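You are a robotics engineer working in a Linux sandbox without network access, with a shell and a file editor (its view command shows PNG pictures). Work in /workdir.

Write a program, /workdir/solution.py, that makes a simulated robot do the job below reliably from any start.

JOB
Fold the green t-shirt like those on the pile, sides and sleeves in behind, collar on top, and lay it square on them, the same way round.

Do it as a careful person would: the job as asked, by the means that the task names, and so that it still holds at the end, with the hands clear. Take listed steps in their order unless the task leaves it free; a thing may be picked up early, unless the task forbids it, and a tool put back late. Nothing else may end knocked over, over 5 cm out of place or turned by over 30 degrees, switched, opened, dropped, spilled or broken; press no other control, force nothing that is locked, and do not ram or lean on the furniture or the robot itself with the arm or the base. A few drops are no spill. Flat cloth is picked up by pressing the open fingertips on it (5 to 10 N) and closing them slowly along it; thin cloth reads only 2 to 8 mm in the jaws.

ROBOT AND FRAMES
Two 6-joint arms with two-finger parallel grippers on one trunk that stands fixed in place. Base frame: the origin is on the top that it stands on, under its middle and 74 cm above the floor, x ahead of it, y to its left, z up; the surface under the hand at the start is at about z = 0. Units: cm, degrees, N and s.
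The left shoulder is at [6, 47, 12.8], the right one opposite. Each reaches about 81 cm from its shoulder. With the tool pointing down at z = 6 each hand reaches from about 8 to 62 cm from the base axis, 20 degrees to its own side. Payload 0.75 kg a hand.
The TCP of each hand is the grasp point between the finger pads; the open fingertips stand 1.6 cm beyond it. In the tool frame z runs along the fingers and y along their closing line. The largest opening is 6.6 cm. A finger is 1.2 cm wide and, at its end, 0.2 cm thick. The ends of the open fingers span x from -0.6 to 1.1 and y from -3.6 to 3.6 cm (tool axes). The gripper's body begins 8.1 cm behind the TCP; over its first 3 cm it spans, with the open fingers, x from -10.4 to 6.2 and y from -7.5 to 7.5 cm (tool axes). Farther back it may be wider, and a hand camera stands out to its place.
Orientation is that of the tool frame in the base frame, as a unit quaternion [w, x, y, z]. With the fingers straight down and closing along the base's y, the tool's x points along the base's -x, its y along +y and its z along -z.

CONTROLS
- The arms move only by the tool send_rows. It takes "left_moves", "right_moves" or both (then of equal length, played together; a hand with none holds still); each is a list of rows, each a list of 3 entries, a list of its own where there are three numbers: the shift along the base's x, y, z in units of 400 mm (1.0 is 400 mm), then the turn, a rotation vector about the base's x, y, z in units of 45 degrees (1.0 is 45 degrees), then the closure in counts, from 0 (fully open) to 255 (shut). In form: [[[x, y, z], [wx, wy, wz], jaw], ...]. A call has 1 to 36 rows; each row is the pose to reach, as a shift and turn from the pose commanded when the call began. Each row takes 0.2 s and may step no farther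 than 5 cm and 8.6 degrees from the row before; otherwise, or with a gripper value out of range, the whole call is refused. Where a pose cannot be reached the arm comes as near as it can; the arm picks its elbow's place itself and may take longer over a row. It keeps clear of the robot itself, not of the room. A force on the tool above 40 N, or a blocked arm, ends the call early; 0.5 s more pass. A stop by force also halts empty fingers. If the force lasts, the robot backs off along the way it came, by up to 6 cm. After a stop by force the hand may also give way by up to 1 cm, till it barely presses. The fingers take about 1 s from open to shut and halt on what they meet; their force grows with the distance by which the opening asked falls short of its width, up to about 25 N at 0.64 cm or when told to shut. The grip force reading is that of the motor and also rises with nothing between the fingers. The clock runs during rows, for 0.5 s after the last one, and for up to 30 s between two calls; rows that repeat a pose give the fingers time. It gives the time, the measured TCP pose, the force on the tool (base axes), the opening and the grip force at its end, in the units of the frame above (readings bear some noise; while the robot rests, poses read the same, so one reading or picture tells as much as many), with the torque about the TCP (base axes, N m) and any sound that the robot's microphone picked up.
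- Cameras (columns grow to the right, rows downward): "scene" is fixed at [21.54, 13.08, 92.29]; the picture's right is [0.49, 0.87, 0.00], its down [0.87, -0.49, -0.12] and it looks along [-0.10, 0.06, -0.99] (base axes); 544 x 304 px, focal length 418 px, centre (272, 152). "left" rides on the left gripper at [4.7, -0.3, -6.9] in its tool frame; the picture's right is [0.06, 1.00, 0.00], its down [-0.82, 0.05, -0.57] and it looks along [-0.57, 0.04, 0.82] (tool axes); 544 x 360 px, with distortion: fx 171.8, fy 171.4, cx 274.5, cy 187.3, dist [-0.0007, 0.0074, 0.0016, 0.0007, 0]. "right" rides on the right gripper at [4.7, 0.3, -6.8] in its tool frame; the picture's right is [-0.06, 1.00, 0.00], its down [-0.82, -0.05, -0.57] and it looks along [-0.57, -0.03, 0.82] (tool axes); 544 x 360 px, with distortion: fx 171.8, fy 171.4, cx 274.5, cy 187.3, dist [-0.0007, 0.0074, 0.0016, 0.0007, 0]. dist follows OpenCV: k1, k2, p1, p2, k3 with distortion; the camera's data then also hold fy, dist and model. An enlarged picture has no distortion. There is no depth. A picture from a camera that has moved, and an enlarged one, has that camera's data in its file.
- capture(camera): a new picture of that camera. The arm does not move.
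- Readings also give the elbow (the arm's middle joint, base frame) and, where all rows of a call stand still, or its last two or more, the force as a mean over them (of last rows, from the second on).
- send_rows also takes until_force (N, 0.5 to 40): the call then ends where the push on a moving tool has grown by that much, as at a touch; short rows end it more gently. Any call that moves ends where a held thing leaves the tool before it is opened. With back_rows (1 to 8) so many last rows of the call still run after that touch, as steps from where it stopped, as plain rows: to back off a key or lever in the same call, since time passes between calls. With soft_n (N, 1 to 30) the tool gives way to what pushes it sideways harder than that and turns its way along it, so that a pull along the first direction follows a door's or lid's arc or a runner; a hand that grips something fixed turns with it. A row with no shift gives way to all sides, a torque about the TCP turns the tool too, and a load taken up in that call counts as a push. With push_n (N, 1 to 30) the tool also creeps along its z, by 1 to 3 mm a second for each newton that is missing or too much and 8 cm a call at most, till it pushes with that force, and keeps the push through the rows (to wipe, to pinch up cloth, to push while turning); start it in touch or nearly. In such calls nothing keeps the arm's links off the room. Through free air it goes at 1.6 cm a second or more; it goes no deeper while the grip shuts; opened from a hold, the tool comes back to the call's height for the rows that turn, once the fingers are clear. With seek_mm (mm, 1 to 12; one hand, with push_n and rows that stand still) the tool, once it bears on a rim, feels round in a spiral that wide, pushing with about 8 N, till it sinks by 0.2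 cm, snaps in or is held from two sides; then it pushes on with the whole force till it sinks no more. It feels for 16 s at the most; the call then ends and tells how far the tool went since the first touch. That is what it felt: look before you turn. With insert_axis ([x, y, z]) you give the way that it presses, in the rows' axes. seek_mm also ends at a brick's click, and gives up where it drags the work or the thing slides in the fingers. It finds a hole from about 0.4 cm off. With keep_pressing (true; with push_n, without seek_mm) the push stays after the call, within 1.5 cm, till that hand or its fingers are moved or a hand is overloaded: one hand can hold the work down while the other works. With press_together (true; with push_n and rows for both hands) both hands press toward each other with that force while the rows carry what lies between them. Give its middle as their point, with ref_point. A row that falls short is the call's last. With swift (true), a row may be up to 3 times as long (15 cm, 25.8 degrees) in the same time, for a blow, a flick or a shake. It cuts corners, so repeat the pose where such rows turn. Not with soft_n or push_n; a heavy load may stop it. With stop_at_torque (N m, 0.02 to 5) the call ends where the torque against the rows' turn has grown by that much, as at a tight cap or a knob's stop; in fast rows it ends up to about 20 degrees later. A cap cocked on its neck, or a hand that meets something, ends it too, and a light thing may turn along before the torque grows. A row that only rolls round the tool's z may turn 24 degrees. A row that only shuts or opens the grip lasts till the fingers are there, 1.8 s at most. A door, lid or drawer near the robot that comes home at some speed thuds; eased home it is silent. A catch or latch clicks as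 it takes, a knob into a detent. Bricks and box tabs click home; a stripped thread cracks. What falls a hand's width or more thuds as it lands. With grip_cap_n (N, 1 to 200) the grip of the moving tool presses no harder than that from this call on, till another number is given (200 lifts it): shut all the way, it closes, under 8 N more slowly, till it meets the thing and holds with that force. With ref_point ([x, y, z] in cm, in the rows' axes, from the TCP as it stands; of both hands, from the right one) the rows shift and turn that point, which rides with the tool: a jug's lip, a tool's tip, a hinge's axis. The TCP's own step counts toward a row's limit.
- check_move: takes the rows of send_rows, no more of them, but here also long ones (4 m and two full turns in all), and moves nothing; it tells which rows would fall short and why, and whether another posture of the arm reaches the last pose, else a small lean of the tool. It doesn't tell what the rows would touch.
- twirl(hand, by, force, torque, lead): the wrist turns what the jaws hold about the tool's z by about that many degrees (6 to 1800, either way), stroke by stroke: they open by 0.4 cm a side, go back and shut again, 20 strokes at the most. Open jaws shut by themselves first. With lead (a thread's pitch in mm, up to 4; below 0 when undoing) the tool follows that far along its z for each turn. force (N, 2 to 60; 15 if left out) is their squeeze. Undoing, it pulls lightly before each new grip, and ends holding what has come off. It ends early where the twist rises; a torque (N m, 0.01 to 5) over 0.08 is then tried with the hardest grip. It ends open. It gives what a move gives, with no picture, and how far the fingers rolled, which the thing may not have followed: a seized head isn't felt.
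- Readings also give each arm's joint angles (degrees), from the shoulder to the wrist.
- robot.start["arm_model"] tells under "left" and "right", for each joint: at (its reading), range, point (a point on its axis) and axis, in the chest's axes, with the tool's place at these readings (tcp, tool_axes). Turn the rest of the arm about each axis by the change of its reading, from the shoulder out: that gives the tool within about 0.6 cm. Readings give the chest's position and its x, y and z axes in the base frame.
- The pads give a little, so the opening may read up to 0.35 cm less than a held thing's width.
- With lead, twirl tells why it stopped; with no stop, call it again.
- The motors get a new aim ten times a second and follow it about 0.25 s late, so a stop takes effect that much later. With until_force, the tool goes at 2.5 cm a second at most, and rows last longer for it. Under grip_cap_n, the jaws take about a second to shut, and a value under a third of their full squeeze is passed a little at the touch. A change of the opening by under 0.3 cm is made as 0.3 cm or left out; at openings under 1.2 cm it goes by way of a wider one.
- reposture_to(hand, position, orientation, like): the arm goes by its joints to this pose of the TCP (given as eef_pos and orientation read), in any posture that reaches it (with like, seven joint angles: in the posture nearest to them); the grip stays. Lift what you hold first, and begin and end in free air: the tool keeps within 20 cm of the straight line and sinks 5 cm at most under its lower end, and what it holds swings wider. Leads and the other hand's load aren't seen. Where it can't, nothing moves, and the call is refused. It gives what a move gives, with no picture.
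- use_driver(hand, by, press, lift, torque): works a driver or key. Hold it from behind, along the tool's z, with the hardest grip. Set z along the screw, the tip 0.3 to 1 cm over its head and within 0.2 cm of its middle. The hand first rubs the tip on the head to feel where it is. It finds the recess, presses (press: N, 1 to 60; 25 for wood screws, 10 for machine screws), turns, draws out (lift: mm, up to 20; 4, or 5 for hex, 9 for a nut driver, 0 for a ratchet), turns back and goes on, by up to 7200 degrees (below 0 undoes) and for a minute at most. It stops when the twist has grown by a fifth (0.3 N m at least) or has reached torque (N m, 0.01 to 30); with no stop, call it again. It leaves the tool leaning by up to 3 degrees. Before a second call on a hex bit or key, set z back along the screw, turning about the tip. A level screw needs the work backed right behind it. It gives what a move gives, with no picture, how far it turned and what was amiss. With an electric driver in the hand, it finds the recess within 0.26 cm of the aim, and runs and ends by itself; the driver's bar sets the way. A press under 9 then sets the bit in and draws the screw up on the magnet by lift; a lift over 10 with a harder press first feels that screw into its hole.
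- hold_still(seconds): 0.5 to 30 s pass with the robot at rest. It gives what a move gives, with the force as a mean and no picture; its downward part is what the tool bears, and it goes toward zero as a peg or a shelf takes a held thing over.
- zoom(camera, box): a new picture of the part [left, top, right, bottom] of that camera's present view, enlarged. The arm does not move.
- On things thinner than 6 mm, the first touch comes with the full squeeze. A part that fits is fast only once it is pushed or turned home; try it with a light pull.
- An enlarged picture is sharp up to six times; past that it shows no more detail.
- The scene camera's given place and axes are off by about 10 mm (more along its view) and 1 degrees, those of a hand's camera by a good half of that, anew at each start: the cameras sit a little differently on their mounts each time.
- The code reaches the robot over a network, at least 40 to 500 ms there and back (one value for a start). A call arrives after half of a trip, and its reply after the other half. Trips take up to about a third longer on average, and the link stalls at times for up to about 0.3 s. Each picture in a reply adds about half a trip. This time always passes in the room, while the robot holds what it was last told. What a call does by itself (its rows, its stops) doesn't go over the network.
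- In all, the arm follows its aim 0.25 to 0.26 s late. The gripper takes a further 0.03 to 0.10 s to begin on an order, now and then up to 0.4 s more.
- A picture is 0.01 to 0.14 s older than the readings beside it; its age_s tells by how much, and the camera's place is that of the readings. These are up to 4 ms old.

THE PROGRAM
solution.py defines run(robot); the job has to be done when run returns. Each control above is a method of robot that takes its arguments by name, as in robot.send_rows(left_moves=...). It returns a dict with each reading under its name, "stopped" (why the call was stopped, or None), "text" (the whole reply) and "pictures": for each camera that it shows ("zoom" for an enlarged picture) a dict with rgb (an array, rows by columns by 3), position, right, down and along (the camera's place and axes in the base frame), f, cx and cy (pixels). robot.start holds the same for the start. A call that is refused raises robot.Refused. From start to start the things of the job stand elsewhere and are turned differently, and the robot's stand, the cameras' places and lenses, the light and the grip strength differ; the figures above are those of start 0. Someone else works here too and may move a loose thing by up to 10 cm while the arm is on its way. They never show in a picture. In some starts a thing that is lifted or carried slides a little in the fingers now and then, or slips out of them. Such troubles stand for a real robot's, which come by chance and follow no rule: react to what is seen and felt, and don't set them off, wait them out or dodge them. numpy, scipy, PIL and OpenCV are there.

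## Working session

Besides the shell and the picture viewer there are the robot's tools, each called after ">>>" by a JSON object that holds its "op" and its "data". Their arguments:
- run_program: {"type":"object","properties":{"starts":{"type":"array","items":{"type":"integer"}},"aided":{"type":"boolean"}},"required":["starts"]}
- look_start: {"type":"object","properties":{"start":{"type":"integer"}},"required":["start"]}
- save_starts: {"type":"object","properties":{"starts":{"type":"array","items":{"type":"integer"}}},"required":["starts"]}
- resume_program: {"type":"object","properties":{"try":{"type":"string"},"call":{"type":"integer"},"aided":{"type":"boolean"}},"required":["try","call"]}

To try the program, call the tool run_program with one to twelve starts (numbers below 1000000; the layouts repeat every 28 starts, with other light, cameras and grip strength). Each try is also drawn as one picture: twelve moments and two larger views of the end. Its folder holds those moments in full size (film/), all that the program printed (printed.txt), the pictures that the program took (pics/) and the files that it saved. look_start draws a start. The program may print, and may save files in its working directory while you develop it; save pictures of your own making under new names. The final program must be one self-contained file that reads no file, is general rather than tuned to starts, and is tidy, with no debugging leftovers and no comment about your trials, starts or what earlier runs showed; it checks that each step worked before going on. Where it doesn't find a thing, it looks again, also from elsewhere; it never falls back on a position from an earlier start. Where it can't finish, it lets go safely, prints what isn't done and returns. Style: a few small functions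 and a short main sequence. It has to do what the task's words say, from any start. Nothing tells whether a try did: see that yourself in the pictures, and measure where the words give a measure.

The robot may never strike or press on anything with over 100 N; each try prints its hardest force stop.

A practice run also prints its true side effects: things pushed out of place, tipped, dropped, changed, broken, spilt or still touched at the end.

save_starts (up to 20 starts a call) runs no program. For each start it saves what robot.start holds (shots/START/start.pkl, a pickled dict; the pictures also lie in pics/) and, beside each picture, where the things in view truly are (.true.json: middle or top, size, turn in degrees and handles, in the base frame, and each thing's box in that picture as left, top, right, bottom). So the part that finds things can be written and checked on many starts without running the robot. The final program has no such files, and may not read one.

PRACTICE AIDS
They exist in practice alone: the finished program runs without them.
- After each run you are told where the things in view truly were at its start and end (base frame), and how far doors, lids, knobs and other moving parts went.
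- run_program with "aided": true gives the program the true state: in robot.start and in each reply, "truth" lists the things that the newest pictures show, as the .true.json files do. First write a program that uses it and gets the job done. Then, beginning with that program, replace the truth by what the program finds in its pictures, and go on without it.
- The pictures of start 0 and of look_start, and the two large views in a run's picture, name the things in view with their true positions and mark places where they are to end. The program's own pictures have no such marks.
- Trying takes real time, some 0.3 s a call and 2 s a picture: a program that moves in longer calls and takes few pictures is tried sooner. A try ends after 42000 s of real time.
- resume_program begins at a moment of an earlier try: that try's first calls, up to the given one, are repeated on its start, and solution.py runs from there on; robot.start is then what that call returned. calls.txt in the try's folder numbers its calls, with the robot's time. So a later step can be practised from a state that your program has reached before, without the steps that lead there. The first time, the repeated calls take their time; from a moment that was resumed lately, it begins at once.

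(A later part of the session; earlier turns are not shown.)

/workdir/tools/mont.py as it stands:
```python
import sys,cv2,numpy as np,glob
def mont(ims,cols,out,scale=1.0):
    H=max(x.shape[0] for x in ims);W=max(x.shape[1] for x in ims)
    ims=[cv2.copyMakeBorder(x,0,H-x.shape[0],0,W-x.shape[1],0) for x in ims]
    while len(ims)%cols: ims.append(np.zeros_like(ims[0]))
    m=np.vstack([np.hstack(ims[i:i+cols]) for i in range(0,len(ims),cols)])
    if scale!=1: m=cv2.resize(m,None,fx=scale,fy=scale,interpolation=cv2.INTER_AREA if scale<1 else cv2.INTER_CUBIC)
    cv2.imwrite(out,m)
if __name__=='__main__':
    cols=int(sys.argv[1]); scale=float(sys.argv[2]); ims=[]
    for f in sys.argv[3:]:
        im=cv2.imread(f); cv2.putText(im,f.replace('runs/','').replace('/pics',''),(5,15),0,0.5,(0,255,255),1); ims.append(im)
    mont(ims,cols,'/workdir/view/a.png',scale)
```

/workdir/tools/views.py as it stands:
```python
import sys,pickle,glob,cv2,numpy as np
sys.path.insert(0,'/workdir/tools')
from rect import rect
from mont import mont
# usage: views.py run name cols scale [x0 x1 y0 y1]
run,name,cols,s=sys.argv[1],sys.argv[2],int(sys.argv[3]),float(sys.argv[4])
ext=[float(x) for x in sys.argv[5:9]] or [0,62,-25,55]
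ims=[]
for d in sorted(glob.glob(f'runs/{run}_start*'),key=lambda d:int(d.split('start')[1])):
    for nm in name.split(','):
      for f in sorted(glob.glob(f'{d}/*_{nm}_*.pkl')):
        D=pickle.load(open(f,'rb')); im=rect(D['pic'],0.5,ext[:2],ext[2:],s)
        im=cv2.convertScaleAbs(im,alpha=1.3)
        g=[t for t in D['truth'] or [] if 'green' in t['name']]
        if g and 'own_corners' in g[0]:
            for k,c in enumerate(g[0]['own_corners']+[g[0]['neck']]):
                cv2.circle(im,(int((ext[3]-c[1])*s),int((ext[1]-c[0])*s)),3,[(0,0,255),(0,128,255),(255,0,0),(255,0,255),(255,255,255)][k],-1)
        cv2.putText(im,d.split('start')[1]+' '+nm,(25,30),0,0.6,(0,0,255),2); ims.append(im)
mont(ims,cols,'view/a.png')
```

View /workdir/view/b.png

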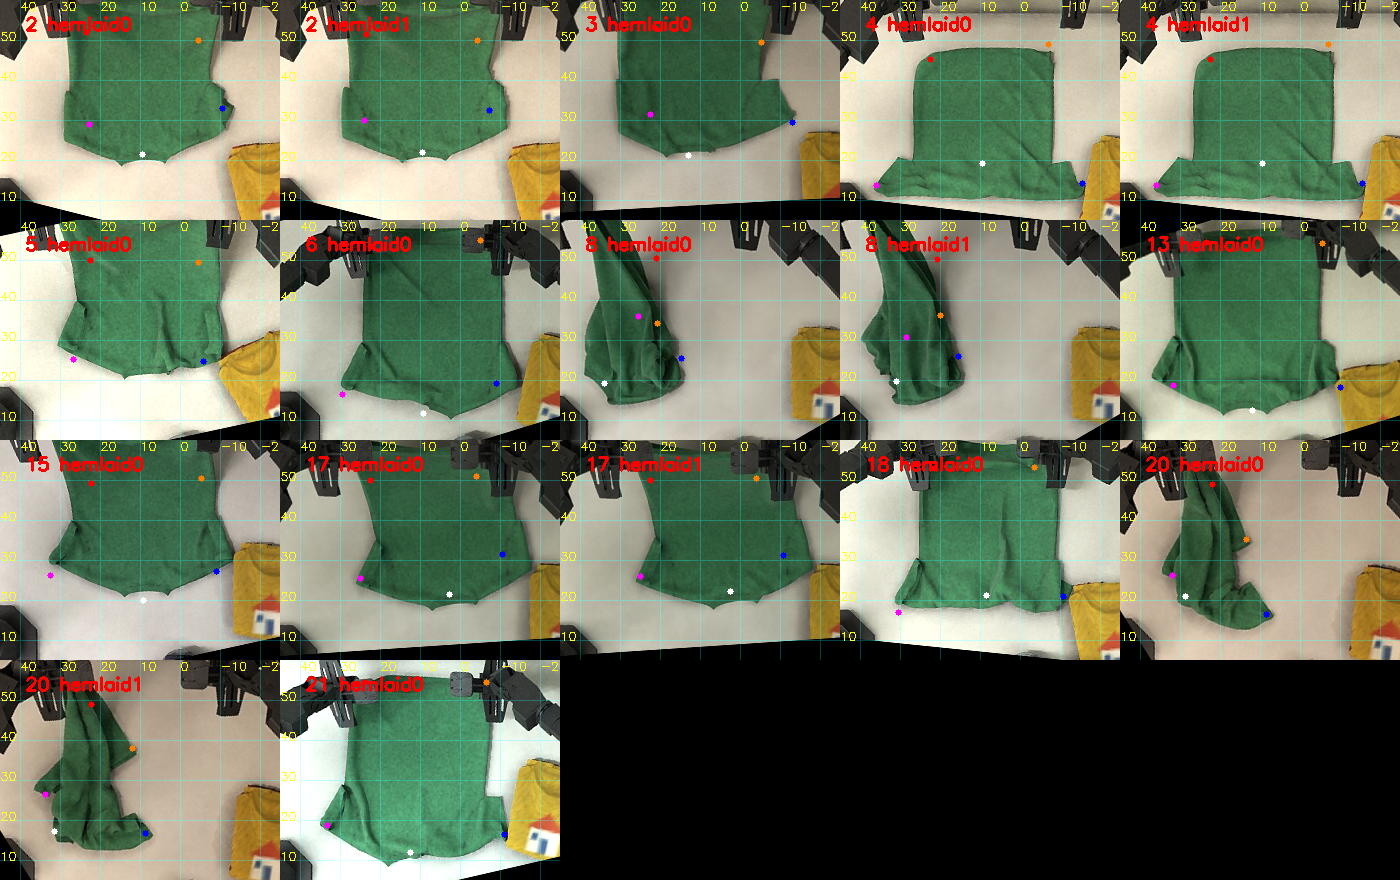

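View /workdir/view/a.png

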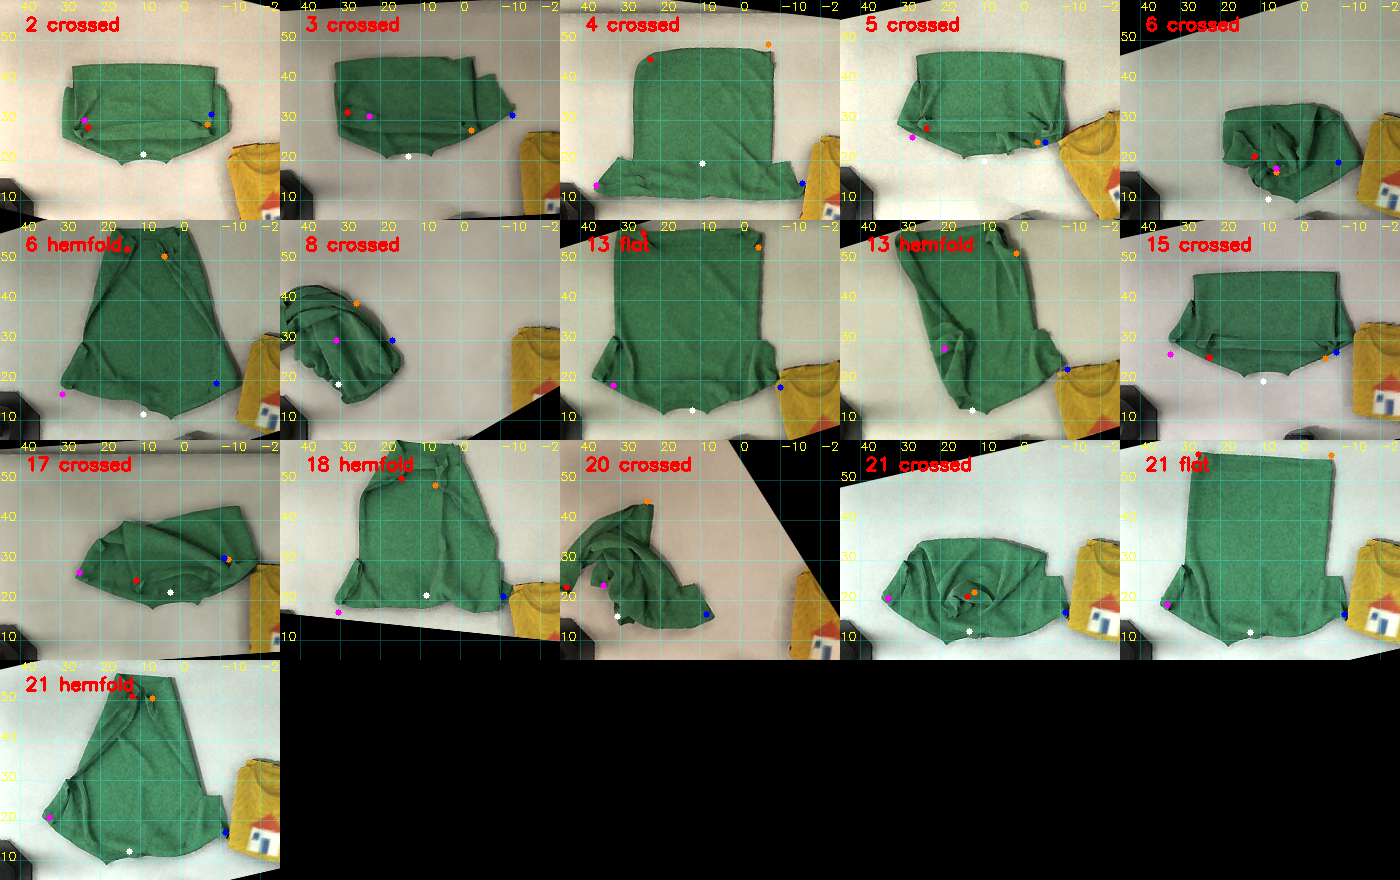

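```bash
cd /workdir; cat > tools/grasps.py <<'E'
import sys,glob,re
for d in sorted(glob.glob(f'runs/{sys.argv[1]}_start*'),key=lambda d:int(d.split('start')[1])):
    L=open(d+'/log.txt').read().split('\n'); out=[]; name=None; touch=[]
    for l in L:
        if l.startswith(('edge','pick')): name=l.split()[1] if l.startswith('edge') else 'pick'; touch=[] if name!=None and not touch else touch; armed=True; n=0
        m=re.findall(r'\| (l|r) cmd=\[(.*?)\] err=\[(.*?)\] rot=\[(.*?)\] F=\[(.*?)\] w=([\d.]+)',l)
        if name and m:
            if all(float(x[5])<2.5 for x in m):
                out.append(name+' '+' '.join(f"{x[0]}:w{x[5]} z{float(x[1].split(',')[2])+float(x[2].split(',')[2]):.1f} F{x[4].split(',')[2].strip()}" for x in m)); name=None
    print(d.split('start')[1],L[0][-30:],'\n   ',' | '.join(out))
E
python tools/grasps.py 008; python tools/views.py 008 corners,sleevel,sleever 7 4 10 56 -15 35
```

```text
2 collar', 'W': 4.4, 'twice': 1} 
    pick l:w0.37 z1.7 F4.9 | pick r:w0.29 z2.2 F2.0 | pick r:w0.44 z2.1 F1.3 | hems l:w0.44 z1.9 F4.8 r:w0.44 z2.2 F1.4 | sleeves l:w0.44 z2.2 F3.3 r:w0.73 z2.5 F2.4 | carry l:w2.49 z1.9 F0.8 r:w0.0 z2.1 F2.2
3 collar', 'W': 3.4, 'twice': 0} 
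    pick l:w0.32 z2.1 F2.6 | pick r:w0.34 z2.3 F0.7 | pick r:w0.36 z2.6 F-0.6 | hems l:w0.2 z2.0 F5.1 r:w0.42 z2.2 F5.4 | corners l:w0.42 z2.2 F2.1 r:w0.26 z2.6 F1.6 | sleeves l:w0.4 z2.6 F1.8 r:w0.42 z2.2 F8.3 | carry l:w0.28 z2.2 F4.5 r:w0.0 z2.4 F3.4
4 collar', 'W': 6.6, 'twice': 1} 
    pick l:w0.24 z2.0 F1.8 | pick r:w0.32 z2.0 F2.0 | pick r:w0.44 z2.1 F2.5 | hems l:w0.04 z2.1 F1.1 r:w0.0 z2.8 F-0.2 | sleeves l:w0.36 z1.9 F9.4 r:w0.36 z2.1 F2.5 | carry l:w0.4 z3.3 F1.3 r:w0.64 z2.8 F1.6
5 collar', 'W': 4.4, 'twice': 0} 
    pick l:w0.32 z2.0 F2.4 | pick r:w0.36 z2.0 F3.2 | pick r:w0.52 z2.0 F-0.8 | hems l:w0.28 z1.9 F5.1 r:w0.28 z1.9 F4.6 | corners l:w0.6 z2.1 F3.8 r:w0.56 z2.1 F1.8 | sleeves l:w0.4 z2.0 F3.6 r:w0.28 z2.7 F0.3 | carry l:w0.16 z2.3 F2.8 r:w0.0 z2.6 F-0.4
6 d', 'carry': 'fold', 'W': 4.4} 
    pick l:w0.31 z1.9 F2.0 | pick r:w0.31 z1.5 F2.9 | pick r:w0.47 z1.6 F1.3 | hems l:w0.26 z1.9 F4.2 r:w0.31 z1.6 F1.6 | sleeves l:w0.39 z1.8 F9.0 r:w0.0 z2.3 F0.0 | hemend l:w0.31 z2.7 F1.5 r:w0.44 z1.4 F3.4 | carry l:w0.65 z2.5 F5.3 r:w0.49 z1.8 F3.7
8  'fold', 'W': 3.4, 'twice': 1} 
    pick l:w0.32 z1.7 F2.0 | pick r:w0.32 z1.8 F1.1 | pick r:w0.26 z2.1 F2.1 | hems l:w0.26 z2.0 F2.5 r:w0.0 z3.6 F-0.4 | sleeves l:w0.64 z2.3 F5.2 r:w0.55 z2.5 F3.4 | carry l:w0.46 z1.9 F3.7 r:w0.0 z4.7 F-1.1
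13 'mid', 'carry': 'B', 'W': 4.4} 
    pick l:w0.28 z1.3 F1.5 | pick r:w0.31 z1.4 F0.9 | pick r:w0.4 z1.5 F6.9 | hems l:w0.44 z1.7 F6.4 r:w0.26 z1.6 F8.3 | sleeves l:w0.3 z1.7 F9.5 r:w0.0 z5.4 F-0.1 | hems2 l:w0.41 z2.0 F4.6 r:w0.29 z2.3 F-0.7 | carry l:w0.0 z48.1 F-3.8 r:w0.19 z47.0 F0.0
15  'fold', 'W': 4.4, 'twice': 0} 
    pick l:w0.31 z2.0 F1.6 | pick r:w0.61 z2.5 F0.8 | pick r:w0.33 z1.9 F1.9 | hems l:w0.24 z1.8 F5.1 r:w0.3 z2.0 F5.0 | corners l:w0.4 z2.0 F5.8 r:w0.41 z1.9 F6.1 | sleeves l:w0.26 z1.9 F3.8 r:w0.45 z2.2 F5.8 | carry l:w0.22 z2.4 F3.6 r:w0.0 z2.6 F-0.4
17  'fold', 'W': 4.4, 'twice': 1} 
    pick l:w0.36 z2.0 F0.5 | pick r:w0.2 z2.1 F0.0 | pick r:w0.28 z1.9 F0.9 | hems l:w0.38 z1.9 F5.9 r:w0.52 z1.9 F8.0 | sleeves l:w0.36 z1.9 F6.7 r:w0.68 z2.2 F5.2 | carry l:w0.0 z1.8 F2.9 r:w0.0 z2.2 F3.9
18 'tip', 'carry': 'B', 'W': 6.6} 
    pick l:w0.31 z1.8 F1.5 | pick r:w0.22 z2.2 F1.3 | pick r:w0.51 z2.1 F4.1 | hems l:w0.33 z1.7 F5.3 r:w0.44 z2.0 F10.5 | sleeves l:w0.18 z1.7 F11.0 r:w0.33 z3.4 F-0.3 | carry l:w0.86 z2.3 F4.1 r:w0.0 z2.5 F-0.2
20 : 'one', 'W': 4.4, 'twice': 1} 
    pick l:w0.35 z1.8 F3.5 | pick r:w0.35 z2.1 F6.7 | pick r:w0.42 z1.9 F2.5 | hems l:w0.55 z1.7 F6.3 r:w0.0 z3.9 F-1.8 | sleeves l:w0.53 z1.9 F6.1 r:w0.37 z2.0 F4.5
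21 id', 'carry': 'one', 'W': 3.4} 
    pick l:w1.5 z1.6 F0.0 | pick r:w0.25 z2.0 F0.3 | pick r:w0.46 z1.9 F1.5 | hems l:w0.44 z1.8 F6.3 r:w0.21 z2.0 F5.5 | sleeves l:w0.0 z1.8 F10.7 r:w0.0 z4.4 F0.2 | hems2 l:w0.39 z1.5 F3.7 r:w0.39 z2.1 F1.4 | hemend l:w0.35 z1.8 F3.3 r:w0.18 z2.5 F3.1 | carry r:w0.39 z2.5 F3.6
```

View /workdir/view/a.png

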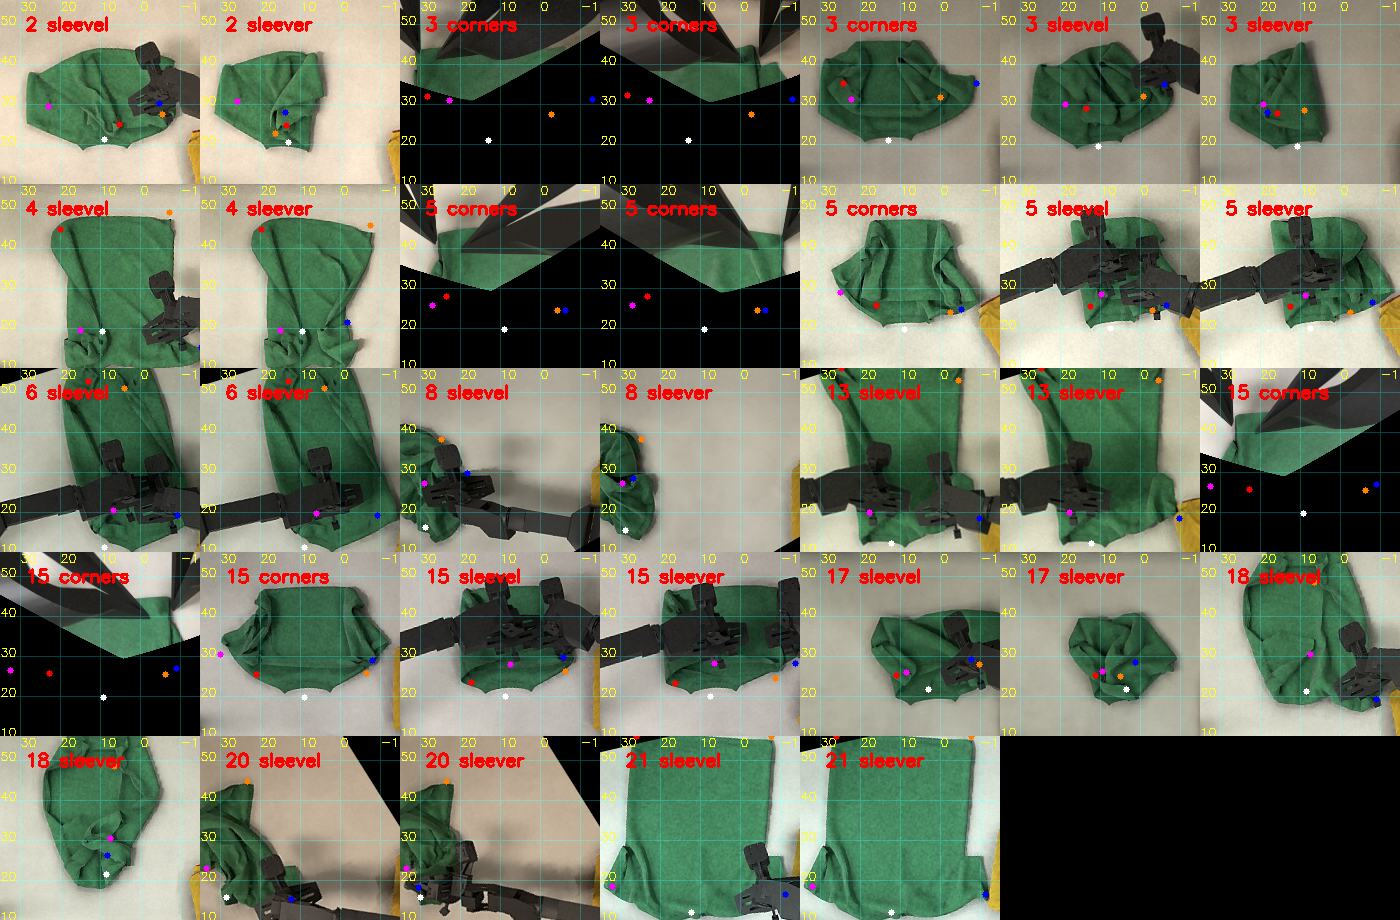

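```bash
cd /workdir; ls runs/008_start3/film; python - <<'E'
import pickle,glob,cv2,numpy as np,sys
sys.path.insert(0,'tools'); from mont import mont
ims=[]
for s,names in ((2,['hemlaid0','crossed']),(15,['crossed','corners']),(5,['crossed','corners']),(4,['sleever']),(6,['hemfold']),(21,['flat'])):
    for n in names:
        f=glob.glob(f'runs/008_start{s}/*_{n}_scene.pkl')[0]; im=pickle.load(open(f,'rb'))['pic']['rgb'][:,:,::-1]
        g=(im[...,1]>1.4*im[...,2])&(im[...,1]>1.15*im[...,0]); ys,xs=np.nonzero(g); x,y=int(np.median(xs)),int(np.median(ys))
        im=cv2.copyMakeBorder(im,120,120,120,120,0)[y+20:y+220,x+5:x+235]; im=cv2.resize(cv2.convertScaleAbs(im,alpha=1.7),None,fx=2,fy=2,interpolation=cv2.INTER_CUBIC); cv2.putText(im,f'{s} {n}',(5,20),0,.6,(0,0,255),2); ims.append(im)
mont(ims,3,'view/a.png')
E
```

```text
00_0s.png
01_20s.png
02_31s.png
03_46s.png
04_61s.png
05_76s.png
06_88s.png
07_107s.png
08_122s.png
09_149s.png
10_166s.png
11_180s.png
```

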